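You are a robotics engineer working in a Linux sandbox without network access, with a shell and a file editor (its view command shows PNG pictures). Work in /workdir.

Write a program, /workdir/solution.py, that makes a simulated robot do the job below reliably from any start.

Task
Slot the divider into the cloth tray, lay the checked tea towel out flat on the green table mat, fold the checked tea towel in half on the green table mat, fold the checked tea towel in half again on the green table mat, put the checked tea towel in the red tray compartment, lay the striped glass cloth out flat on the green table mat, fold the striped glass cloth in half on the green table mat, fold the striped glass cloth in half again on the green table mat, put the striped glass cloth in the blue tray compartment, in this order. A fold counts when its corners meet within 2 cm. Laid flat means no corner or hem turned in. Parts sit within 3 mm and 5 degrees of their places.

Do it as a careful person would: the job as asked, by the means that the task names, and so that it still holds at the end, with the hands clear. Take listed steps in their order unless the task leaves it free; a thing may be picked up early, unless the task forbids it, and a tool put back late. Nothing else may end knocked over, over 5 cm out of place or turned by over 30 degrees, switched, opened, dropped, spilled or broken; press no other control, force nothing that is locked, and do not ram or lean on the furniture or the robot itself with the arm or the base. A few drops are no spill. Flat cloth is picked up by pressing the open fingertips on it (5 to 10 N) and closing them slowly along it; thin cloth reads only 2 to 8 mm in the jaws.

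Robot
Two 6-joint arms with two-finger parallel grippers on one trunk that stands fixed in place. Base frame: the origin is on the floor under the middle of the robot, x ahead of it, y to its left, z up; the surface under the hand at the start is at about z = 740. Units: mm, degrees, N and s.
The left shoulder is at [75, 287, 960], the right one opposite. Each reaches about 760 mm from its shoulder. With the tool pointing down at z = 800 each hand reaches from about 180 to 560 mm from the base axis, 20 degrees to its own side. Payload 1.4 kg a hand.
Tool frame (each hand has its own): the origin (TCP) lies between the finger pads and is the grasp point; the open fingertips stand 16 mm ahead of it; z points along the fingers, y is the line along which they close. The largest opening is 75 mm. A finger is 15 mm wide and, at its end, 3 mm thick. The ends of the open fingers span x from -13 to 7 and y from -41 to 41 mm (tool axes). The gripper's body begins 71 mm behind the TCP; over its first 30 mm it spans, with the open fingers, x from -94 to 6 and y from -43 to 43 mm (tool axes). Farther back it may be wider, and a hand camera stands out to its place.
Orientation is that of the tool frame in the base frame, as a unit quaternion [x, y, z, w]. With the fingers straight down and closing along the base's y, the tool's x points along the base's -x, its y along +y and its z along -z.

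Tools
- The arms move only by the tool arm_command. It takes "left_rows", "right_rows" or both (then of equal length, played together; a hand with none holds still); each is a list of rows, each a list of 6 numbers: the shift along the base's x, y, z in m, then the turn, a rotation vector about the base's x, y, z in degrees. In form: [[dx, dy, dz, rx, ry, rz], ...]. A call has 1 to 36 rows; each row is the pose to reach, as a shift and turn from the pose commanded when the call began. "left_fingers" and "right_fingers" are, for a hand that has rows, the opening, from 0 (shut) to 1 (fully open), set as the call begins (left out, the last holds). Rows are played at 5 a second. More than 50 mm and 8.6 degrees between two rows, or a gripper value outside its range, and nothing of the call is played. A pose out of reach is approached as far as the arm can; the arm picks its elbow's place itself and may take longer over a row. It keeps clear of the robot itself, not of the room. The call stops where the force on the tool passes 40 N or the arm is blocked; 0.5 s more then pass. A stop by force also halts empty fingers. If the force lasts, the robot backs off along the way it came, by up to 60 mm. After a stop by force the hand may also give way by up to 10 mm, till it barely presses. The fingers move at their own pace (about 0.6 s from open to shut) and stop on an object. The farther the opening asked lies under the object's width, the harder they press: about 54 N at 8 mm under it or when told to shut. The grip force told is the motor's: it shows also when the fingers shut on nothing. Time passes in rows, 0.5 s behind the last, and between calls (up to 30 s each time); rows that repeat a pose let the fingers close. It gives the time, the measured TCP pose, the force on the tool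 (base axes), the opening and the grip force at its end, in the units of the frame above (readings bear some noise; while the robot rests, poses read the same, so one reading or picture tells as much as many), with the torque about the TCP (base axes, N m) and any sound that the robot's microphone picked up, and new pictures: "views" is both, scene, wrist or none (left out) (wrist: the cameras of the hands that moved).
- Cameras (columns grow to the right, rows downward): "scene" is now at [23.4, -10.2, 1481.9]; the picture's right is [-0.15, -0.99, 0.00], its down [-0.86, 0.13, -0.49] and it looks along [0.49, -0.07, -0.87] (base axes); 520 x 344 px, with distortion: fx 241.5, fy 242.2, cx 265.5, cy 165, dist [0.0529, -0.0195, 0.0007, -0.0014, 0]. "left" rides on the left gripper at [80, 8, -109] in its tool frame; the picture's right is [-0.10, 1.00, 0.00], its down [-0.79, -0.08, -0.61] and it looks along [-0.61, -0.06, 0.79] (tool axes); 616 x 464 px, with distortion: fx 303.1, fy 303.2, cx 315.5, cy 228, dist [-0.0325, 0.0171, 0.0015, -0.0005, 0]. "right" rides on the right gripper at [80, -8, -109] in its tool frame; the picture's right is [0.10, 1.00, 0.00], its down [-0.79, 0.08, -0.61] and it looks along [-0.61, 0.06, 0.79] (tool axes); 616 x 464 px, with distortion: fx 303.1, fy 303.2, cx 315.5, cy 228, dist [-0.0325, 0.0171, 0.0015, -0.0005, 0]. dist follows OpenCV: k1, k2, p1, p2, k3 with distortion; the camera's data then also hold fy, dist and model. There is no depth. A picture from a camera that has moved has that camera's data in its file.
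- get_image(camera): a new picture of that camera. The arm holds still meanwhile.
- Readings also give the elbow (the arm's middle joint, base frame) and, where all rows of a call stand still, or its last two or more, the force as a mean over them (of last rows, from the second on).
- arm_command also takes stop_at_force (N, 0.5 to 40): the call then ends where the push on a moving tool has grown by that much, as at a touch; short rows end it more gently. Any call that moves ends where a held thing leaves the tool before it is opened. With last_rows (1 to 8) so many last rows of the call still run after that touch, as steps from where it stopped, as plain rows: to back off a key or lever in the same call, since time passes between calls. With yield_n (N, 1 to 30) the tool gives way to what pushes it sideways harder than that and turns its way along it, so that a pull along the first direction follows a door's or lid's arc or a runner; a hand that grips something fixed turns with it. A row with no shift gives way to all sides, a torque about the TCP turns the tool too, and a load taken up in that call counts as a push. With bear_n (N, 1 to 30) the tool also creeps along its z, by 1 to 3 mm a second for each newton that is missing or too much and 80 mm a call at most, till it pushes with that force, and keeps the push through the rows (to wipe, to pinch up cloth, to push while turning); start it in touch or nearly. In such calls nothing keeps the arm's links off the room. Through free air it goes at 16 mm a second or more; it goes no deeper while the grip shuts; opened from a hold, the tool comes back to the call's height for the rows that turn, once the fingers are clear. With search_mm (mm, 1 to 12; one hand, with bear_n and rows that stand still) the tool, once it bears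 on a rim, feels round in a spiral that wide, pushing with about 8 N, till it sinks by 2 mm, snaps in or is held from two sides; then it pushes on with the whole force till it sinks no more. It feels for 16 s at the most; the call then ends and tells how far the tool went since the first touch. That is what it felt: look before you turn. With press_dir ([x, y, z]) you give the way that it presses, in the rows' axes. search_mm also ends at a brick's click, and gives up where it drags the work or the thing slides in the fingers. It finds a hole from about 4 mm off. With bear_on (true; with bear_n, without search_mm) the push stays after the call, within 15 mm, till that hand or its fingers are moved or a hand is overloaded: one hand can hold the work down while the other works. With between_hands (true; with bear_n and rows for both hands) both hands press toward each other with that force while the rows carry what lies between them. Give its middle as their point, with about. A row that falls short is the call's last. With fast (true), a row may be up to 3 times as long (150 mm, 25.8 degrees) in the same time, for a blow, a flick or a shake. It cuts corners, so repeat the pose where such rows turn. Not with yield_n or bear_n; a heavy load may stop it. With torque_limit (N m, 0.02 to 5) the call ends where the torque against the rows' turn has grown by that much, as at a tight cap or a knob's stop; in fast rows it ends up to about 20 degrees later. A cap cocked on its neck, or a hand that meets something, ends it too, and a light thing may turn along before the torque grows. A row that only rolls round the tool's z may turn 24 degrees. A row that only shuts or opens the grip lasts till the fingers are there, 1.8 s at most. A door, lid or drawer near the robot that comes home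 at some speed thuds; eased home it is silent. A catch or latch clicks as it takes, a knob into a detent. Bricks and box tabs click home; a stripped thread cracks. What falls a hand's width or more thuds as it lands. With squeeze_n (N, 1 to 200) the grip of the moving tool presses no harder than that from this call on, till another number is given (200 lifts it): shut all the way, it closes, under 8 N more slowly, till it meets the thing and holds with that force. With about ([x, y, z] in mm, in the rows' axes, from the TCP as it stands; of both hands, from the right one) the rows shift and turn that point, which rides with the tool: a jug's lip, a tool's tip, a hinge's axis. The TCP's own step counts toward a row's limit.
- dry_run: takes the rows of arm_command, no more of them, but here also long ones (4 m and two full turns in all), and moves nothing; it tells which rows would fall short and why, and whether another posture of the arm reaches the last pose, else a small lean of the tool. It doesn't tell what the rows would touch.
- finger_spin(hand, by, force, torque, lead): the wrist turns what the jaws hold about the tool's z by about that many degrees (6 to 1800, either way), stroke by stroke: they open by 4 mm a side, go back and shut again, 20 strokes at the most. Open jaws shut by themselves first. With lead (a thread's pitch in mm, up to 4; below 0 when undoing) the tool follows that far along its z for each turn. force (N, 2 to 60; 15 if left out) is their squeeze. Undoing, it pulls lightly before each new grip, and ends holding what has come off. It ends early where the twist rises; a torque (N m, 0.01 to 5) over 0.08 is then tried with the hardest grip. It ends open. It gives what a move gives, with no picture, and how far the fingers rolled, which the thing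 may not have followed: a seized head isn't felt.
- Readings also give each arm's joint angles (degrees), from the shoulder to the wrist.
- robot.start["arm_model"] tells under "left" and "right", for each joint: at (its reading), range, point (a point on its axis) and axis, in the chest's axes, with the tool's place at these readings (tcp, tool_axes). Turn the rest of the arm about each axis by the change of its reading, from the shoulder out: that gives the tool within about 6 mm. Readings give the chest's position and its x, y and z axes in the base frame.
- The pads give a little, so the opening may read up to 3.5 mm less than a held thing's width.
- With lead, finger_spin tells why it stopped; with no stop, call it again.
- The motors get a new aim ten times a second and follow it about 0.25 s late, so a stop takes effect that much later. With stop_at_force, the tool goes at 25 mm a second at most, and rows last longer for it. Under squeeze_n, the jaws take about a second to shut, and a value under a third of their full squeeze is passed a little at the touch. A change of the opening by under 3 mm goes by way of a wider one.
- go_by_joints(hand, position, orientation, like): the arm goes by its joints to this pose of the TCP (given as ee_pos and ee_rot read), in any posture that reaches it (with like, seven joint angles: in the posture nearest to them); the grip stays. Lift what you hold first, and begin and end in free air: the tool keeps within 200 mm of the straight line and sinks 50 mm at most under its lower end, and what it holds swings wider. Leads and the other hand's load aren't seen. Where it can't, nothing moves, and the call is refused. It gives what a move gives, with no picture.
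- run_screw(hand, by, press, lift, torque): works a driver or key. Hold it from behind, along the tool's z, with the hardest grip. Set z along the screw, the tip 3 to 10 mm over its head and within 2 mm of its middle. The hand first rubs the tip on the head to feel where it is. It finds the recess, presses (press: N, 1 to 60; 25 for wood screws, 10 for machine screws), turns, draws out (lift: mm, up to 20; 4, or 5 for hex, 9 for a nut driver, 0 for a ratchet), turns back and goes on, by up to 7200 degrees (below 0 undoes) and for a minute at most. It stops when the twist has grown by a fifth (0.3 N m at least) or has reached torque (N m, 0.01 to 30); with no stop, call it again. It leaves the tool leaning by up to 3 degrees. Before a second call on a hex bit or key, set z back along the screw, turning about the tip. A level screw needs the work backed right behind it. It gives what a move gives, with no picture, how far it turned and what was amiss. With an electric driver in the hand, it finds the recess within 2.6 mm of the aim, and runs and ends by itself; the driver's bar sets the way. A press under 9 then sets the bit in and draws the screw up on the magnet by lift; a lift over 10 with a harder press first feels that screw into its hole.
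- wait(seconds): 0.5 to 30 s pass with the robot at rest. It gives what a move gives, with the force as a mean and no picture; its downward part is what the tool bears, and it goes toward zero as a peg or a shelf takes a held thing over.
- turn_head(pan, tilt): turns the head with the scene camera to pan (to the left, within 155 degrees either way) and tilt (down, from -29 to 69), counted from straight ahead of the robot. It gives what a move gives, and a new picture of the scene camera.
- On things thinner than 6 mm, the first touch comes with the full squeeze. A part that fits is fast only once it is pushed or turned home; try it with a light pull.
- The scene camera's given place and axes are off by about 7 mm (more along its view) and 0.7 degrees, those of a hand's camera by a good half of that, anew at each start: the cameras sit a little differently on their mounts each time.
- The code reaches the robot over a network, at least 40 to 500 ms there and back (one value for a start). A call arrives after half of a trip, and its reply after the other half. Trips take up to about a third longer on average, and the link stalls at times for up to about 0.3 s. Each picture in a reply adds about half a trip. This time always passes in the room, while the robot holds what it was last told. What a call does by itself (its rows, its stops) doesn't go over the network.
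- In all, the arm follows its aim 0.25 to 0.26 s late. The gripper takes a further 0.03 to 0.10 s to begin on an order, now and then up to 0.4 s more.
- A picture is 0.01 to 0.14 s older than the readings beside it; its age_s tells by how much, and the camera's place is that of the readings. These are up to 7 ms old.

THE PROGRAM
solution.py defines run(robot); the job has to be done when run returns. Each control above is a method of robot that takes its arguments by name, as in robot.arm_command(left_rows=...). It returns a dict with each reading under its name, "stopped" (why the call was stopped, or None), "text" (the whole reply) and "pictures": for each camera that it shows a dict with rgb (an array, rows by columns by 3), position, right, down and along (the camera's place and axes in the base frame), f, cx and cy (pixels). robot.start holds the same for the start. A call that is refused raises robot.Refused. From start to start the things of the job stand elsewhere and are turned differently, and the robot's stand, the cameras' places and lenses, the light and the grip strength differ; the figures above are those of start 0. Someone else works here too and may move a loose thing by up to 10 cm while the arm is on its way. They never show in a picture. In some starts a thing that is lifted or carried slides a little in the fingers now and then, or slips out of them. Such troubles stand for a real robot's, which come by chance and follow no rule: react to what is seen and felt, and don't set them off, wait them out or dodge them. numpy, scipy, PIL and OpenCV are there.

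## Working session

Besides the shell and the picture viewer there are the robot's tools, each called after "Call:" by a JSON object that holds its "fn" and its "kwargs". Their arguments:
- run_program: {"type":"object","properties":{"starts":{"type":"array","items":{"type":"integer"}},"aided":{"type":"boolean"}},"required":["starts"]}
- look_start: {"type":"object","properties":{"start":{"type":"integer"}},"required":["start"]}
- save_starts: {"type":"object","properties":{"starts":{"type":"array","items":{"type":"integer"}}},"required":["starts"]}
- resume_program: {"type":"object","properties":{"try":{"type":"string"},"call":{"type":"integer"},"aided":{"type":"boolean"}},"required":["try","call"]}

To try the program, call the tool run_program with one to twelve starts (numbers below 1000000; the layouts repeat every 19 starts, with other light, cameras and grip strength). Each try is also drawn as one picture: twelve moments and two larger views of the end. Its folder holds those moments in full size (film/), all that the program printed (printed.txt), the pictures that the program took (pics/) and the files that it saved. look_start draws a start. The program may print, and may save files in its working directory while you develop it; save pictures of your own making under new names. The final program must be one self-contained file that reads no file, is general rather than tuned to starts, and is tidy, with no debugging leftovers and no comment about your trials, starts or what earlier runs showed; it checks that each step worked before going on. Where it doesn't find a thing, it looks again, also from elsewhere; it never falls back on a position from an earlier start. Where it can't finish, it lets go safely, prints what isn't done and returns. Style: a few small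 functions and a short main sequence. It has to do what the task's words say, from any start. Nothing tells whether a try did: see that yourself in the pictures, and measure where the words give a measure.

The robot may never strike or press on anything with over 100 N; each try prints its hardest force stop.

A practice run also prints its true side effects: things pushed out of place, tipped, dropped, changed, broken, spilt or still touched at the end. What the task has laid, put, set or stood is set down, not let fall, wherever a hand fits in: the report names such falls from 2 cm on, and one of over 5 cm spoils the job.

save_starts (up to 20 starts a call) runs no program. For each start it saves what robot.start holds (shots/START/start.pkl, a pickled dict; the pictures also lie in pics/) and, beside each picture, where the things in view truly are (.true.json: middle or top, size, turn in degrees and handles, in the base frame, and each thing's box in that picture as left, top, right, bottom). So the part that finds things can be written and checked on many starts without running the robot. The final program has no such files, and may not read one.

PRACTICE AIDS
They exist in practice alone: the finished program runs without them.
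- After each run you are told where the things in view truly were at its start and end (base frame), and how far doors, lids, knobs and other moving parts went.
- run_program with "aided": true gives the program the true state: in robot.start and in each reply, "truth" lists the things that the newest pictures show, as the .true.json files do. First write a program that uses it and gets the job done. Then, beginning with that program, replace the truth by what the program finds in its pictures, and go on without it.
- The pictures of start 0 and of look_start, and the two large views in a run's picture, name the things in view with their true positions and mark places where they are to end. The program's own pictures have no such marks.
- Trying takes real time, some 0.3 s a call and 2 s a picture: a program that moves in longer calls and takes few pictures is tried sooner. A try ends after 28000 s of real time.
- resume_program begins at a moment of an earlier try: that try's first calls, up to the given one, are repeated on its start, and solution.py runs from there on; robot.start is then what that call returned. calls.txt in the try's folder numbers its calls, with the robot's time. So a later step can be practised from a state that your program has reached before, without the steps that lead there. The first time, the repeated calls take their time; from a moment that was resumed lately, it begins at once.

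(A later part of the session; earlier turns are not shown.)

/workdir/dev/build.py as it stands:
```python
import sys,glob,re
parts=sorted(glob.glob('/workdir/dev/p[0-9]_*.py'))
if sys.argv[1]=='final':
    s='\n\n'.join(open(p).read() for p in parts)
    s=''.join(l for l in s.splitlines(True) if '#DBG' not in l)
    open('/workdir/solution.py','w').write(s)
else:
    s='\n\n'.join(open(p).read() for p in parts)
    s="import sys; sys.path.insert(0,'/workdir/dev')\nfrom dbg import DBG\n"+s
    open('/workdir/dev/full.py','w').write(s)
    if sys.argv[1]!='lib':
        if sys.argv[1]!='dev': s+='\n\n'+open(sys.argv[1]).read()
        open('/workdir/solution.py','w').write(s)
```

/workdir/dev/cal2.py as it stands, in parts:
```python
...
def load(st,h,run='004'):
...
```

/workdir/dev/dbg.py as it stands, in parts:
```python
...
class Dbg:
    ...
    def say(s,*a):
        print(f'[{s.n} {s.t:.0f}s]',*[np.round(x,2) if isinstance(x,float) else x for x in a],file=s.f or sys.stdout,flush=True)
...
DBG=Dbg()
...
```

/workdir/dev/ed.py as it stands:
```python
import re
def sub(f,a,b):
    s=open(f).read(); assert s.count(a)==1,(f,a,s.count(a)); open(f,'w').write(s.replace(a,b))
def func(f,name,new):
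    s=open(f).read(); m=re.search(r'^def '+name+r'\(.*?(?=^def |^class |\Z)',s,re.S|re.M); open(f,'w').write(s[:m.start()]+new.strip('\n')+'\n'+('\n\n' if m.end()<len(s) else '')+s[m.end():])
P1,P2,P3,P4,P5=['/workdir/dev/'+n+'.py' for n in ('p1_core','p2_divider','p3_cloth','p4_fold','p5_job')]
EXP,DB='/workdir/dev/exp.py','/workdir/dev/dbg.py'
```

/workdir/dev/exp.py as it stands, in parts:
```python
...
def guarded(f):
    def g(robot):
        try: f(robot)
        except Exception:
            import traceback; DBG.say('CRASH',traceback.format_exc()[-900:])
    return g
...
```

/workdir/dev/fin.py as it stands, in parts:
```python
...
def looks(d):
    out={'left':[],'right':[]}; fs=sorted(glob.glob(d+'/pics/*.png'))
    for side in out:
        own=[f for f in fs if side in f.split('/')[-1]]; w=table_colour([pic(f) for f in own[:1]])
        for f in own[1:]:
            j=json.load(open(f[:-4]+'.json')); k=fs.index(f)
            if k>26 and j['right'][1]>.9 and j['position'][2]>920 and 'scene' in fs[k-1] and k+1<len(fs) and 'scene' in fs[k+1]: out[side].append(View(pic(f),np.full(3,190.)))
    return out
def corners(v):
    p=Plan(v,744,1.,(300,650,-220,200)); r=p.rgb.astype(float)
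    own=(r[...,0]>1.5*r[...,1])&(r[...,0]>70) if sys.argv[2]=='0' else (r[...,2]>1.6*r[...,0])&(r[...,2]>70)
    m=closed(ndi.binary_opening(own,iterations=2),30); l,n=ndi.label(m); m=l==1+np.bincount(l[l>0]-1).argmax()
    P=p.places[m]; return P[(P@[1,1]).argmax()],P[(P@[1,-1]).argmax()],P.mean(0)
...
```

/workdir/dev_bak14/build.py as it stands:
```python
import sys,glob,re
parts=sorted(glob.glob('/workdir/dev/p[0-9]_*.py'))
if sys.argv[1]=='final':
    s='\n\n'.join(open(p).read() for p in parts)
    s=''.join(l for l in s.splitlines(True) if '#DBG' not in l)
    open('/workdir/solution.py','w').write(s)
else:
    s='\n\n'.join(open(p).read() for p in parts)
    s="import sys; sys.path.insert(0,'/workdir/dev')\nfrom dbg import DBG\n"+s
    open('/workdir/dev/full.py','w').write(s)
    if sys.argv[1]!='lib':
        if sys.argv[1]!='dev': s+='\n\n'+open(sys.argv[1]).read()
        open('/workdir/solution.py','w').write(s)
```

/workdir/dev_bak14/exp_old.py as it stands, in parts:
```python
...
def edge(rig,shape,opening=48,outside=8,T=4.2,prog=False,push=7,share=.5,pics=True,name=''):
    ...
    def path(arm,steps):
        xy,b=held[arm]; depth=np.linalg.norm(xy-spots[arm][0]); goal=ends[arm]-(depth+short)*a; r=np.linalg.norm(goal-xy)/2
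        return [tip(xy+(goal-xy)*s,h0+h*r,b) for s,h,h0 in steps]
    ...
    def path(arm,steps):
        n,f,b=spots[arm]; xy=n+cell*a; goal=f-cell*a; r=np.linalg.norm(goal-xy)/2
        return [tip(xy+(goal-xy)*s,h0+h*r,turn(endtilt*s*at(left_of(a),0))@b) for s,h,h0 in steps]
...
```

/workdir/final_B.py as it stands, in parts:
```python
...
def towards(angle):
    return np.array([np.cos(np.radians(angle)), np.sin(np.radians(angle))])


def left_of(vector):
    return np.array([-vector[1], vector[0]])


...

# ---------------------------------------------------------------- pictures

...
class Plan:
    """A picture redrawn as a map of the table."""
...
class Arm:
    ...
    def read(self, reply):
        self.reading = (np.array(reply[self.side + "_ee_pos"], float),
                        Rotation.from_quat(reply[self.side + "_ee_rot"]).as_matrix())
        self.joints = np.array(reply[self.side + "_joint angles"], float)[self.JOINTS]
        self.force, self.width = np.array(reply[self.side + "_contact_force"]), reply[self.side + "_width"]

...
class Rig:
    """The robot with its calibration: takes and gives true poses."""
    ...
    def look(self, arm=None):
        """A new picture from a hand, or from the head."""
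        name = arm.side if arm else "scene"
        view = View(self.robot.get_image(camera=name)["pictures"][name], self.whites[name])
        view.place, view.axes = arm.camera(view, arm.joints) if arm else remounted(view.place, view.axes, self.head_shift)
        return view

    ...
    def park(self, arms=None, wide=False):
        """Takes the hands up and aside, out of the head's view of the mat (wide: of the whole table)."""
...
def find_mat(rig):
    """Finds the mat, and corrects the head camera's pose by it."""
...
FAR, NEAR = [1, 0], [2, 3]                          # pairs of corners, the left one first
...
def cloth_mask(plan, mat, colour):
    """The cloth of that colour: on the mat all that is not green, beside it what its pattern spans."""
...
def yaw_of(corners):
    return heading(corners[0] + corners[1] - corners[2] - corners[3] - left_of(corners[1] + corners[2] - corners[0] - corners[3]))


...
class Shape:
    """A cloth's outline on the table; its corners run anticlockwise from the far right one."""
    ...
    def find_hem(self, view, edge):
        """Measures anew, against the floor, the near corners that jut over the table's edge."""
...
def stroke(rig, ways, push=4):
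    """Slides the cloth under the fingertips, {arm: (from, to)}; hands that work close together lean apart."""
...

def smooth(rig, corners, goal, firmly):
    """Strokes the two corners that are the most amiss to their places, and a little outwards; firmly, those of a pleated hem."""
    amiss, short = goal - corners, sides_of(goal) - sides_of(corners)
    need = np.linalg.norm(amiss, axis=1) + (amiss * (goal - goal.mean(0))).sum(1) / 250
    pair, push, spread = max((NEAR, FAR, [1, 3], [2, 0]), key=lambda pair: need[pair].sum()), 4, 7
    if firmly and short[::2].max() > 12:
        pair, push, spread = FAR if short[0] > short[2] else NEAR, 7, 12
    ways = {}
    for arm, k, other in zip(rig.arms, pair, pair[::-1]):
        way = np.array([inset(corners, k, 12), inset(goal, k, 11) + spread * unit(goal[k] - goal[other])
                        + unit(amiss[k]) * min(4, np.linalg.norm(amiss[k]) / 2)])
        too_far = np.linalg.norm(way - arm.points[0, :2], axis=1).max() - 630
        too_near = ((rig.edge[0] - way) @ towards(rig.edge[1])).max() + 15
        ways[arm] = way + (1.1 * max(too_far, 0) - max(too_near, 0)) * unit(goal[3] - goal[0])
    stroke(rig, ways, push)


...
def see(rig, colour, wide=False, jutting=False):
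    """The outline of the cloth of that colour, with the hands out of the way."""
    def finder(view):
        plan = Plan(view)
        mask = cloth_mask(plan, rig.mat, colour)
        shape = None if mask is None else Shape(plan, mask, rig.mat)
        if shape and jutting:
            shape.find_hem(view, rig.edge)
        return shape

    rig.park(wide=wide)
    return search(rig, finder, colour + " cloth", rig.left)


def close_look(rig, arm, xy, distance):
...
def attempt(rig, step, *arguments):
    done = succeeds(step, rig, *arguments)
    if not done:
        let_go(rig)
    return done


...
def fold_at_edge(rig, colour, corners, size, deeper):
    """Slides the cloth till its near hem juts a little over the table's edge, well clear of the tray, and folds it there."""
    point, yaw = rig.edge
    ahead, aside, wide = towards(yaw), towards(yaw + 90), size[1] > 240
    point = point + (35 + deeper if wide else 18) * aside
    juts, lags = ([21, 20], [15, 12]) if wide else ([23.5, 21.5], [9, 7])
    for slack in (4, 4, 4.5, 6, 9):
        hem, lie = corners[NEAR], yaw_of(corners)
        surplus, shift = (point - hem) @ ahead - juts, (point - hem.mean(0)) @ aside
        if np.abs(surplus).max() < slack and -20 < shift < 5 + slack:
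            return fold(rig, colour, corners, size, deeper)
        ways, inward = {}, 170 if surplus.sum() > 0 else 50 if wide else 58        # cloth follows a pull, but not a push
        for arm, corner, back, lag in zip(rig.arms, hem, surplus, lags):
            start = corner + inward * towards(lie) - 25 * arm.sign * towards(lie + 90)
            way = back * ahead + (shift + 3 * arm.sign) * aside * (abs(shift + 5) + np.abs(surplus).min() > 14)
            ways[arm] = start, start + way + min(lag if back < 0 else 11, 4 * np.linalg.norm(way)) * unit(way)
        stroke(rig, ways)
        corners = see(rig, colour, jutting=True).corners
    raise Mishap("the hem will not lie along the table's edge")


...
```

View /workdir/vb.png

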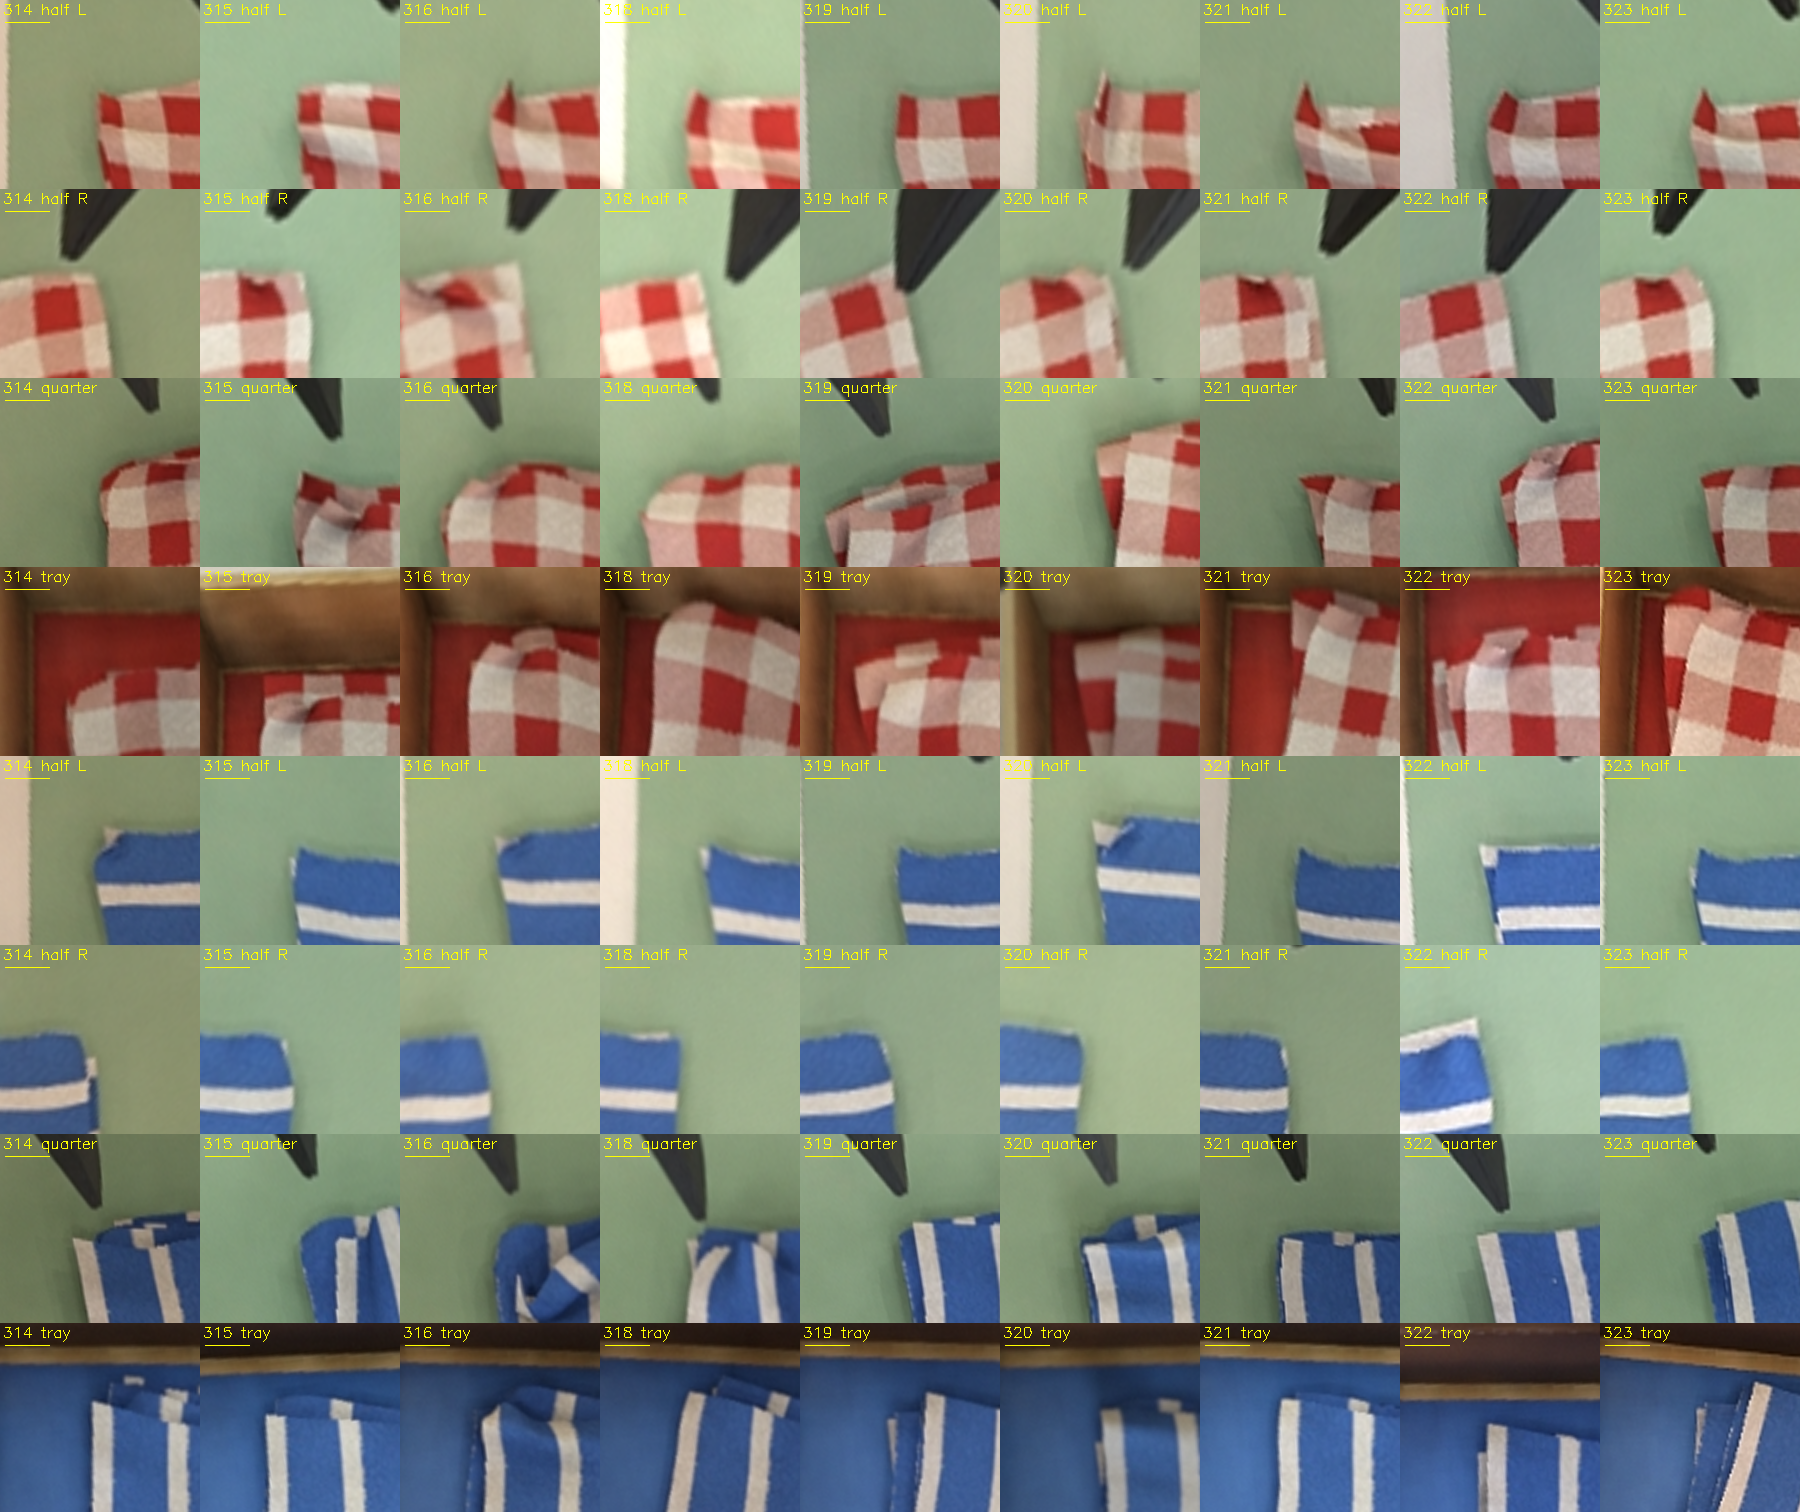

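View /workdir/v.png

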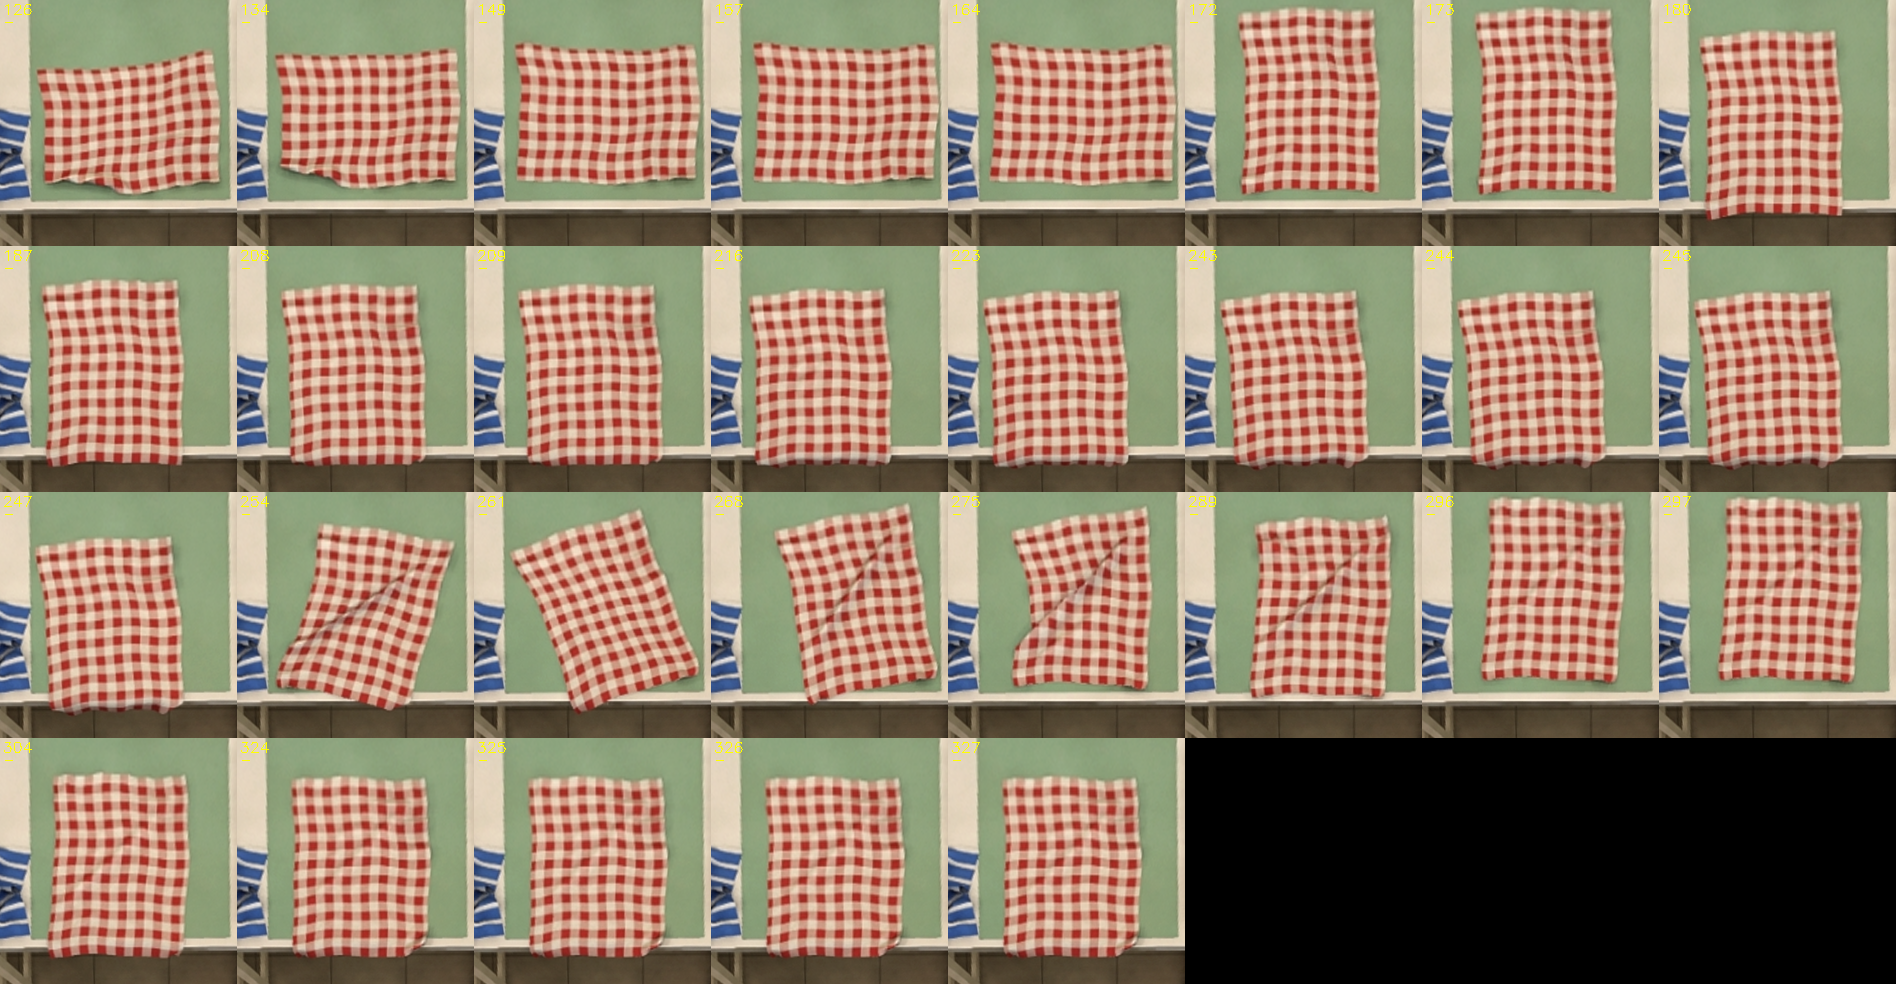

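```bash
cd /workdir && grep -n "def find_mat" -A24 dev/p1_core.py | cut -c1-170 | tail -16; grep -n "def find_edge" -A22 dev/p*.py | cut -c1-190; cat > /tmp/t4.py <<'EOF'
import sys,glob,json,cv2,numpy as np; sys.path.insert(0,'/workdir')
from final_B import *
np.set_printoptions(precision=0,suppress=True)
def pic(f):
    p=json.load(open(f[:-4]+'.json')); p['rgb']=cv2.imread(f)[...,::-1].copy(); return p
for d in sorted(glob.glob('/workdir/runs/09[23]_*'))[int(sys.argv[1])::2]:
    fs=sorted(glob.glob(d+'/pics/*.png')); sc=[f for f in fs if 'scene' in f[-10:]]
    class R:
        def turn_head(s,**k): return {'pictures':{'scene':pic(sc[1])}}
        def get_image(s,**k): return {'pictures':{'scene':pic(s.f)}}
    rig=Rig.__new__(Rig); rig.robot=R(); rig.take=lambda r:r; rig.whites={}; find_mat(rig)
    num=lambda f:int(f.split('/')[-1][:3])
    ks=[k for k in range(4,len(sc)-1) if num(sc[k+1])-num(sc[k])>=19][:1]
    if d[-3:]=='317': ks+=[[num(f) for f in sc].index(304)]
    ah=towards(rig.mat_yaw); edge=(rig.mat[NEAR].mean(0)-22*ah,rig.mat_yaw)
    for k in ks:
        out=[]
        for j in range(k,k-5,-1):
            rig.robot.f=sc[j]; v=rig.look(); p=Plan(v); s=Shape(p,cloth_mask(p,rig.mat,'red'),rig.mat); s.find_hem(v,edge)
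            out.append(((edge[0]-s.corners[NEAR])@ah,(s.corners[FAR]-edge[0])@ah))
            if out[-1][0].max()<0: break
        L=sum(out[-1]); print(d[-3:],'len',L,*[f'| app {a} real {L-f}' for a,f in out[-2::-1]],flush=True)
EOF
python3 /tmp/t4.py 0 > /tmp/o0 & python3 /tmp/t4.py 1 > /tmp/o1; wait; sort /tmp/o0 /tmp/o1
```

```text
502-        centre, _, angle = cv2.minAreaRect(view.ground(np.c_[columns, rows], MAT_Z).astype(np.float32))
503-        lines = mat_lines(view, wrap(angle, 90))
504-        if len(lines) < 8:
505-            continue
506-
507-        def misfit(x):
508-            seen = line_errors(*remounted(view.place, view.axes, x[3:]), lines, rectangle(x, x[2], MAT_SIZE), MAT_Z)
509-            return np.r_[seen / 0.3, x[3:] / [7, 7, 14, 0.7, 0.7, 0.7]]
510-
511-        fit = least_squares(misfit, np.r_[centre, wrap(angle, 90), np.zeros(6)])
512-        DBG.say("mat", fit.x, fit.fun[:8])  #DBG
513-        if np.abs(fit.fun).max() < 6:
514-            rig.mat_centre, rig.mat_yaw, rig.head_shift = fit.x[:2], fit.x[2], fit.x[3:]
515-            rig.mat = rectangle(rig.mat_centre, rig.mat_yaw, MAT_SIZE)
516-            return
517-    raise Trouble("the green mat is not to be seen")
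dev/p1_core.py:543:def find_edge(rig):
dev/p1_core.py-544-    """Finds the table's edge before the mat, where its brightness ends: a point level with the mat's middle, and the way ahead."""
dev/p1_core.py-545-    arm, near, ahead = rig.right, rig.mat[2:].mean(0), towards(rig.mat_yaw)
dev/p1_core.py-546-    backs, asides = np.arange(3, 120, 0.5), np.arange(-190, 0, 10)
dev/p1_core.py-547-    places = near - backs[:, None] * ahead + asides[:, None, None] * left_of(ahead)
dev/p1_core.py-548-    for height in (860, 900, 940):
dev/p1_core.py-549-        rig.play({arm: [(at(near + 50 * ahead - 130 * left_of(ahead), height), facing(rig.mat_yaw + 90))]}, hold=2, fingers={arm: 75})
dev/p1_core.py-550-        view = rig.look(arm)
dev/p1_core.py-551-        blue = view.colours(places.reshape(-1, 2), TABLE_Z)[:, 2].reshape(places.shape[:2])
dev/p1_core.py-552-        gaps = backs[np.argmax(blue < 0.8 * np.median(blue[:, :12], axis=1, keepdims=True), axis=1)]
dev/p1_core.py-553-        good = straight_run(np.c_[asides, gaps], 1.0)
dev/p1_core.py-554-        DBG.say("TEDGE", gaps)  #DBG
dev/p1_core.py-555-        if good.sum() > 9 and gaps[good].min() > 8:
dev/p1_core.py-556-            slope, gap = np.polyfit(asides[good], gaps[good], 1)
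dev/p1_core.py-557-            rig.edge = near - gap * ahead, rig.mat_yaw + np.degrees(slope)
dev/p1_core.py-558-            DBG.say("TEDGE", gap, np.degrees(slope), rig.edge)  #DBG
dev/p1_core.py-559-            return
dev/p1_core.py-560-    raise Trouble("the table's edge is not to be seen")
dev/p1_core.py-561-
dev/p1_core.py-562-
dev/p1_core.py-563-def search(rig, finder, name, arm):
dev/p1_core.py-564-    """What the finder makes of the head's picture, or else of the hand's from several places."""
dev/p1_core.py-565-    for place in (None, None, (250, 250, 1030), (330, 100, 1030), (250, 400, 1030)):
302 len [397. 394.] | app [18. 21.] real [17. 19.]
303 len [393. 400.] | app [20. 18.] real [11. 11.]
304 len [399. 404.] | app [20. 13.] real [18. 19.] | app [21. 18.] real [19. 23.]
305 len [159. 185.]
306 len [390. 384.] | app [16. 21.] real [ 7. 10.] | app [20. 16.] real [16.  4.]
307 len [394. 394.] | app [14. 21.] real [ 6. 16.] | app [22. 18.] real [22. 18.]
308 len [405. 398.] | app [21. 21.] real [23. 14.]
309 len [396. 397.] | app [23. 21.] real [23. 22.]
310 len [380. 393.] | app [22. 21.] real [ 5. 11.]
311 len [396. 386.] | app [15. 21.] real [10. 10.] | app [23. 20.] real [19.  8.]
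312 len [401. 388.] | app [18. 21.] real [18. 11.] | app [17. 14.] real [20. 11.]
313 len [397. 390.] | app [19. 20.] real [17. 12.]
314 len [406. 388.] | app [17. 21.] real [18. 15.] | app [17. 16.] real [23. 15.]
315 len [399. 382.] | app [17. 18.] real [12.  2.]
316 len [152. 186.]
317 len [399. 391.] | app [18. 16.] real [19. 10.]
317 len [401. 408.] | app [18. 12.] real [20. 14.] | app [20. 19.] real [25. 27.]
318 len [400. 385.] | app [16. 15.] real [14. -4.] | app [23. 17.] real [20. -1.]
319 len [389. 398.] | app [19. 21.] real [11. 11.] | app [19. 15.] real [11. 11.]
320 len [397. 400.] | app [21. 20.] real [18. 23.]
321 len [397. 390.] | app [15. 19.] real [11.  3.]
322 len [408. 397.] | app [20. 15.] real [25. 12.]
323 len [398. 396.] | app [16. 21.] real [13. 17.] | app [16. 16.] real [16. 24.]
```

```bash
cd /workdir && python3 - <<'EOF'
for d in ('093_start317','092_start302','093_start318'):
    L=[l.split() for l in open(f'runs/{d}/calls.txt') if l[0].isdigit()]; n=0
    for k,l in enumerate(L):
        if l[3]=='dry_run' and L[k-1][3]!='dry_run' and n<3:
            n+=1; print(d,l[0],' '.join(f"{L[j][3][0]}{float(L[j][1])-float(L[j-1][1]):.1f}" for j in range(k,k+24)))
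EOF
python3 - <<'EOF'
import cv2,numpy as np,glob
ims=[cv2.resize(cv2.imread(f'/workdir/runs/093_start317/pics/{n}_scene.png')[185:245,195:335],None,fx=4,fy=4,interpolation=cv2.INTER_CUBIC) for n in (187,223,304,208,243,324)]
a=np.vstack([np.hstack(ims[:3]),np.hstack(ims[3:])]); fs=sorted(glob.glob('/workdir/runs/093_start317/film/*')); print([f[-11:] for f in fs])
b=np.hstack([cv2.resize(cv2.imread(f),(560,400)) for f in (fs[6],fs[7],fs[10])])
cv2.imwrite('/workdir/v.png',np.vstack([a,b]))
EOF
grep dry_run runs/093_start317/calls.txt | tr '\n' ';'
```

```text
093_start317 160 d0.5 d0.4 d0.4 a5.3 a2.6 a1.3 a1.6 a1.4 a1.9 a1.9 a1.9 a1.7 a2.7 a1.6 a2.7 a1.3 a5.3 g0.4 g0.5 a3.2 a1.4 a1.5 a1.7 a1.5
093_start317 194 d0.4 d0.4 d0.4 a5.3 a2.6 a1.3 a1.6 a1.4 a1.9 a1.9 a1.9 a1.7 a2.6 a1.7 a2.7 a1.2 a5.4 g0.3 g0.6 g0.5 a2.7 g0.3 a6.2 a1.5
['m/00_0s.png', '/01_43s.png', '/02_82s.png', '03_147s.png', '04_208s.png', '05_279s.png', '06_354s.png', '07_403s.png', '08_442s.png', '09_530s.png', '10_581s.png', '11_586s.png']
160 306.4 s dry_run;161 306.8 s dry_run;162 307.2 s dry_run;194 368.6 s dry_run;195 369.0 s dry_run;196 369.4 s dry_run;273 546.3 s dry_run;274 546.7 s dry_run;275 547.1 s dry_run;Traceback (most recent call last):
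  File "<stdin>", line 5, in <module>
  File "<stdin>", line 5, in <genexpr>
IndexError: list index out of range
```

View /workdir/v.png

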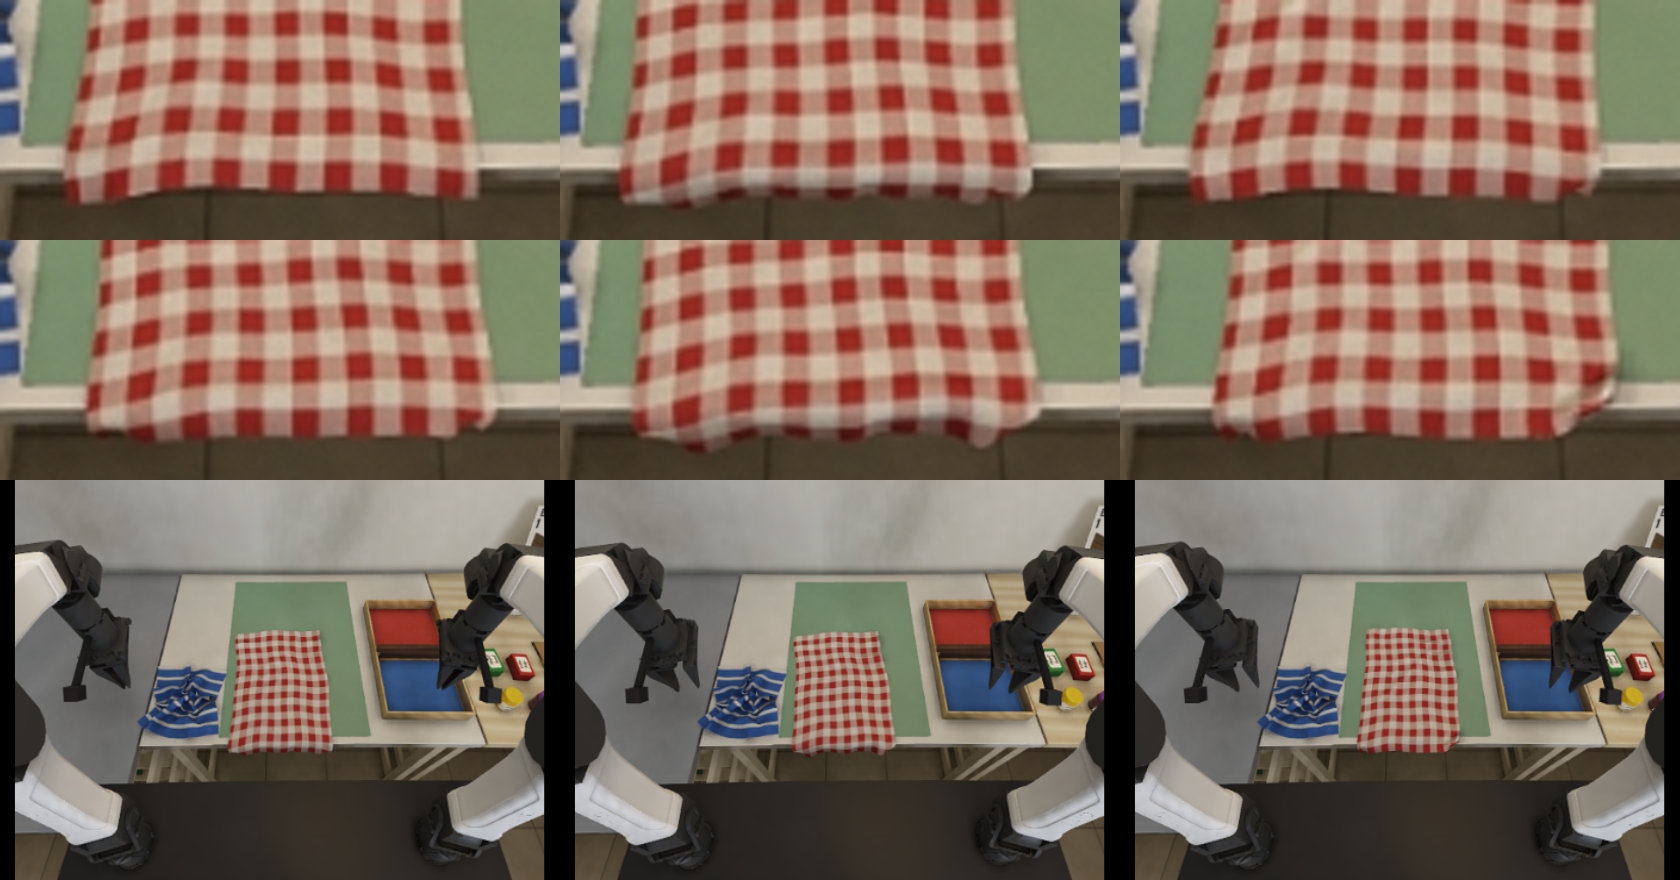

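```bash
cd /workdir && cp -r dev dev_bak15 && cat > /tmp/e4.py <<'EOF'
exec(open('/workdir/dev/ed.py').read())
sub(P5,"juts, lags = ([21, 20], [15, 12]) if wide else","juts, lags = (np.subtract([21, 20], min(deeper, 3)), [15, 12]) if wide else")
sub(P5,'''                return shape
    return None
''','''                return shape
        if short > 240 and shape.on_mat < 0.97:
            attempt(rig, draw_back, shape.corners)
            shape = see(rig, colour)
    return None
''')
sub(P4,'''def smooth(rig''','''def draw_back(rig, corners):
    """Draws the cloth back from the table's edge, where a drooping hem cannot be measured."""
    ahead = towards(yaw_of(corners))
    starts = [corner + 170 * ahead - 25 * arm.sign * left_of(ahead) for arm, corner in zip(rig.arms, corners[NEAR])]
    stroke(rig, {arm: (xy, xy + 95 * towards(rig.mat_yaw)) for arm, xy in zip(rig.arms, starts)})


def smooth(rig''')
EOF
python3 /tmp/e4.py && cat > dev/e47.py <<'EOF'
exec(open('/workdir/dev/exp.py').read())
DBG.cap=1400; DBG.pics=()
DBG.turned=DBG.spreaded=lambda *a:None
_fold=fold; _run=run; _folded=DBG.folded
def fold(rig,colour,corners,size,deeper):
    if DBG.provoke:
        DBG.provoke=False; ah=towards(rig.edge[1]); DBG.say('PROVOKE')
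        stroke(rig,{a:(c+50*ah-25*a.sign*left_of(ah),c+22*ah-25*a.sign*left_of(ah)) for a,c in zip(rig.arms,corners[NEAR])}); rig.park()
    return _fold(rig,colour,corners,size,deeper)
def done(*a):
    _folded(*a); raise SystemError('step test over')
DBG.folded=done
def start(robot):
    t={x['name']:x for x in robot.start['truth']}; m=t.get('cloth tray',{}).get('middle',[0])
    DBG.provoke=abs(m[0]-534)>1.5; _run(robot)
run=guarded(start)
EOF
python3 dev/build.py final && cp solution.py final_C.py && diff final_B.py final_C.py; python3 dev/build.py dev/e47.py && python3 -c "import solution"; cat $(ls shots/*/pics/*scene.true.json shots/*/*scene.true.json 2>/dev/null | head -1) | head -c 400
```

```text
1017a1018,1024
> def draw_back(rig, corners):
>     """Draws the cloth back from the table's edge, where a drooping hem cannot be measured."""
>     ahead = towards(yaw_of(corners))
>     starts = [corner + 170 * ahead - 25 * arm.sign * left_of(ahead) for arm, corner in zip(rig.arms, corners[NEAR])]
>     stroke(rig, {arm: (xy, xy + 95 * towards(rig.mat_yaw)) for arm, xy in zip(rig.arms, starts)})
> 
> 
1304c1311
<     juts, lags = ([21, 20], [15, 12]) if wide else ([23.5, 21.5], [9, 7])
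---
>     juts, lags = (np.subtract([21, 20], min(deeper, 3)), [15, 12]) if wide else ([23.5, 21.5], [9, 7])
1357a1365,1367
>         if short > 240 and shape.on_mat < 0.97:
>             attempt(rig, draw_back, shape.corners)
>             shape = see(rig, colour)
{"time_s": 0.0, "things": [{"name": "cloth tray", "centre": [504.0, -421.0, 760.0], "size": [250.0, 390.0, 40.0], "yaw": -90.0, "tilt": 0, "foot_top_z": [740.0, 780.0], "box": [320, 87, 412, 187]}, {"name": "tray divider", "centre": [436.0, -261.0, 766.0], "size": [236.0, 14.0, 52.0], "yaw": 0.0, "tilt": 0, "foot_top_z": [740.0, 792.0], "box": [309, 130, 332, 186]}, {"name": "checked tea towel", "
```

```bash
cd /workdir; ls; cat dev/e47.py; diff final_B.py final_C.py
```

```text
__pycache__
a.png
all_scene.png
dev
dev_bak1
dev_bak10
dev_bak11
dev_bak12
dev_bak13
dev_bak14
dev_bak15
dev_bak2
dev_bak3
dev_bak4
dev_bak5
dev_bak6
dev_bak7
dev_bak8
dev_bak9
fallback.py
final_A.py
final_B.py
final_C.py
pics
runs
shots
solution.py
start0
tab.py
v.png
v1.png
v2.png
v302.png
va.png
vb.png
exec(open('/workdir/dev/exp.py').read())
DBG.cap=1400; DBG.pics=()
DBG.turned=DBG.spreaded=lambda *a:None
_fold=fold; _run=run; _folded=DBG.folded
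def fold(rig,colour,corners,size,deeper):
    if DBG.provoke:
        DBG.provoke=False; ah=towards(rig.edge[1]); DBG.say('PROVOKE')
        stroke(rig,{a:(c+50*ah-25*a.sign*left_of(ah),c+22*ah-25*a.sign*left_of(ah)) for a,c in zip(rig.arms,corners[NEAR])}); rig.park()
    return _fold(rig,colour,corners,size,deeper)
def done(*a):
    _folded(*a); raise SystemError('step test over')
DBG.folded=done
def start(robot):
    t={x['name']:x for x in robot.start['truth']}; m=t.get('cloth tray',{}).get('middle',[0])
    DBG.provoke=abs(m[0]-534)>1.5; _run(robot)
run=guarded(start)
1017a1018,1024
> def draw_back(rig, corners):
>     """Draws the cloth back from the table's edge, where a drooping hem cannot be measured."""
>     ahead = towards(yaw_of(corners))
>     starts = [corner + 170 * ahead - 25 * arm.sign * left_of(ahead) for arm, corner in zip(rig.arms, corners[NEAR])]
>     stroke(rig, {arm: (xy, xy + 95 * towards(rig.mat_yaw)) for arm, xy in zip(rig.arms, starts)})
> 
> 
1304c1311
<     juts, lags = ([21, 20], [15, 12]) if wide else ([23.5, 21.5], [9, 7])
---
>     juts, lags = (np.subtract([21, 20], min(deeper, 3)), [15, 12]) if wide else ([23.5, 21.5], [9, 7])
1357a1365,1367
>         if short > 240 and shape.on_mat < 0.97:
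>             attempt(rig, draw_back, shape.corners)
>             shape = see(rig, colour)
```

```bash
cd /workdir; sed -i "s/'middle'/'centre'/" dev/e47.py && sed -i "s/DBG.cap=1400/DBG.cap=1250/" dev/e47.py && python3 dev/build.py dev/e47.py; grep -n "cap" dev/exp.py | head; python3 -c "import solution"
# safety net: restore the tested program shortly before the deadline
(setsid nohup bash -c 'while [ $(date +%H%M) -lt 1827 ]; do sleep 10; done; if grep -q DBG /workdir/solution.py; then cp /workdir/final_B.py /workdir/solution.py; fi' >/dev/null 2>&1 &)
```

```text
(no output)
```

```bash
cd /workdir; grep -n "cap" solution.py | head; tail -20 solution.py
```

```text
1494:DBG.cap=1250; DBG.pics=()
        DBG.say("TROUBLE", trouble)  #DBG
    rig.park(wide=True)


exec(open('/workdir/dev/exp.py').read())
DBG.cap=1250; DBG.pics=()
DBG.turned=DBG.spreaded=lambda *a:None
_fold=fold; _run=run; _folded=DBG.folded
def fold(rig,colour,corners,size,deeper):
    if DBG.provoke:
        DBG.provoke=False; ah=towards(rig.edge[1]); DBG.say('PROVOKE')
        stroke(rig,{a:(c+50*ah-25*a.sign*left_of(ah),c+22*ah-25*a.sign*left_of(ah)) for a,c in zip(rig.arms,corners[NEAR])}); rig.park()
    return _fold(rig,colour,corners,size,deeper)
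def done(*a):
    _folded(*a); raise SystemError('step test over')
DBG.folded=done
def start(robot):
    t={x['name']:x for x in robot.start['truth']}; m=t.get('cloth tray',{}).get('centre',[0])
    DBG.provoke=abs(m[0]-534)>1.5; _run(robot)
run=guarded(start)
```

```bash
cd /workdir; cat dev/exp.py | head -40; grep -rn "\.cap\b" dev/*.py | grep -v "^dev/e[0-9]" | head
```

```text
import dbg
SIZES={'red':(300,400),'blue':(280,280)}
def cu_pose(arm,xy,d,lo=-20):
    for lean in range(lo,60,4):
        ax=facing(arm.bearing(xy),lean); cam=ax@arm.mount[1]
        place=at(xy,MAT_Z)-cam@unit([0,-0.26,1])*d-ax@arm.mount[0]
        if arm.reaches(place,ax): break
    return place,ax
def over(rig,xy,name,arm=None,r=135,d=340,res=1.):
    arm=arm or rig.right
    rig.play({arm:[raised(arm.aim,40),cu_pose(arm,xy,d)]},hold=2,fingers={arm:75},speed=240)
    rx,ry=np.broadcast_to(r,2)
    DBG.top(rig.look(arm),name,res=res,z=745,box=(int(xy[0])-rx,int(xy[0])+rx,int(xy[1])-ry,int(xy[1])+ry))
def begin(robot):
    rig=Rig(DBG.wrap(robot)); DBG.watch=''
    rig.park(wide=True); find_mat(rig)
    for a in rig.arms: calibrate(rig,a); rig.park(wide=True)
    DBG.mark(rig,'cal'); return rig
def guarded(f):
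    def g(robot):
        try: f(robot)
        except Exception:
            import traceback; DBG.say('CRASH',traceback.format_exc()[-900:])
    return g
def crop(rig,name,box=(170,50,380,230)):
    v=rig.look(); DBG.img(name,cv2.resize(v.rgb[box[1]:box[3],box[0]:box[2]],None,fx=1.6,fy=1.6,interpolation=cv2.INTER_CUBIC))
def report(name,shape,size):
    c,short=shape.fit(size); out=(np.abs((shape.border-c.mean(0))@np.array([towards(yaw_of(c)),towards(yaw_of(c)+90)]).T)-np.divide(size,2)).max(0)
    DBG.say('FOLD',name,f'area {shape.area/np.prod(size):.2f}',short.max(1),'out',out,sides_of(shape.corners),c.mean(0),yaw_of(c)); return c
def both(rig,name):
    DBG.img(name,np.hstack([rig.look(a).rgb[0:400,130:500] for a in rig.arms]))
def corner_cu(rig,xy,name,L=None):
    L=L or rig.left; rig.play({L:[raised(L.aim,40),cu_pose(L,xy,200,-22)]},hold=2,fingers={L:75},speed=240)
    DBG.top(rig.look(L),name,res=.5,z=744,box=(int(xy[0])-45,int(xy[0])+35,int(xy[1])-40,int(xy[1])+40))
def all3(rig,name):
    ims=[rig.look(a).rgb for a in rig.arms]; v=rig.look(); h=cv2.resize(v.rgb[30:250,130:380],None,fx=464/220,fy=464/220,interpolation=cv2.INTER_CUBIC)
    DBG.img(name,np.hstack(ims+[h[:464]]))
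def folded(rig,colour,shape,size):
    n='half' if size[1]>240 else 'quarter'
    q=report(n,shape,size)
```

```bash
cd /workdir; head -30 solution.py | grep -n -i "dbg"; grep -n "cap" dev/dbg.py | head
```

```text
2:from dbg import DBG
9:            if time.time()-s._d.t0>getattr(s._d,'cap',1e9): raise TimeoutError('cap')
```

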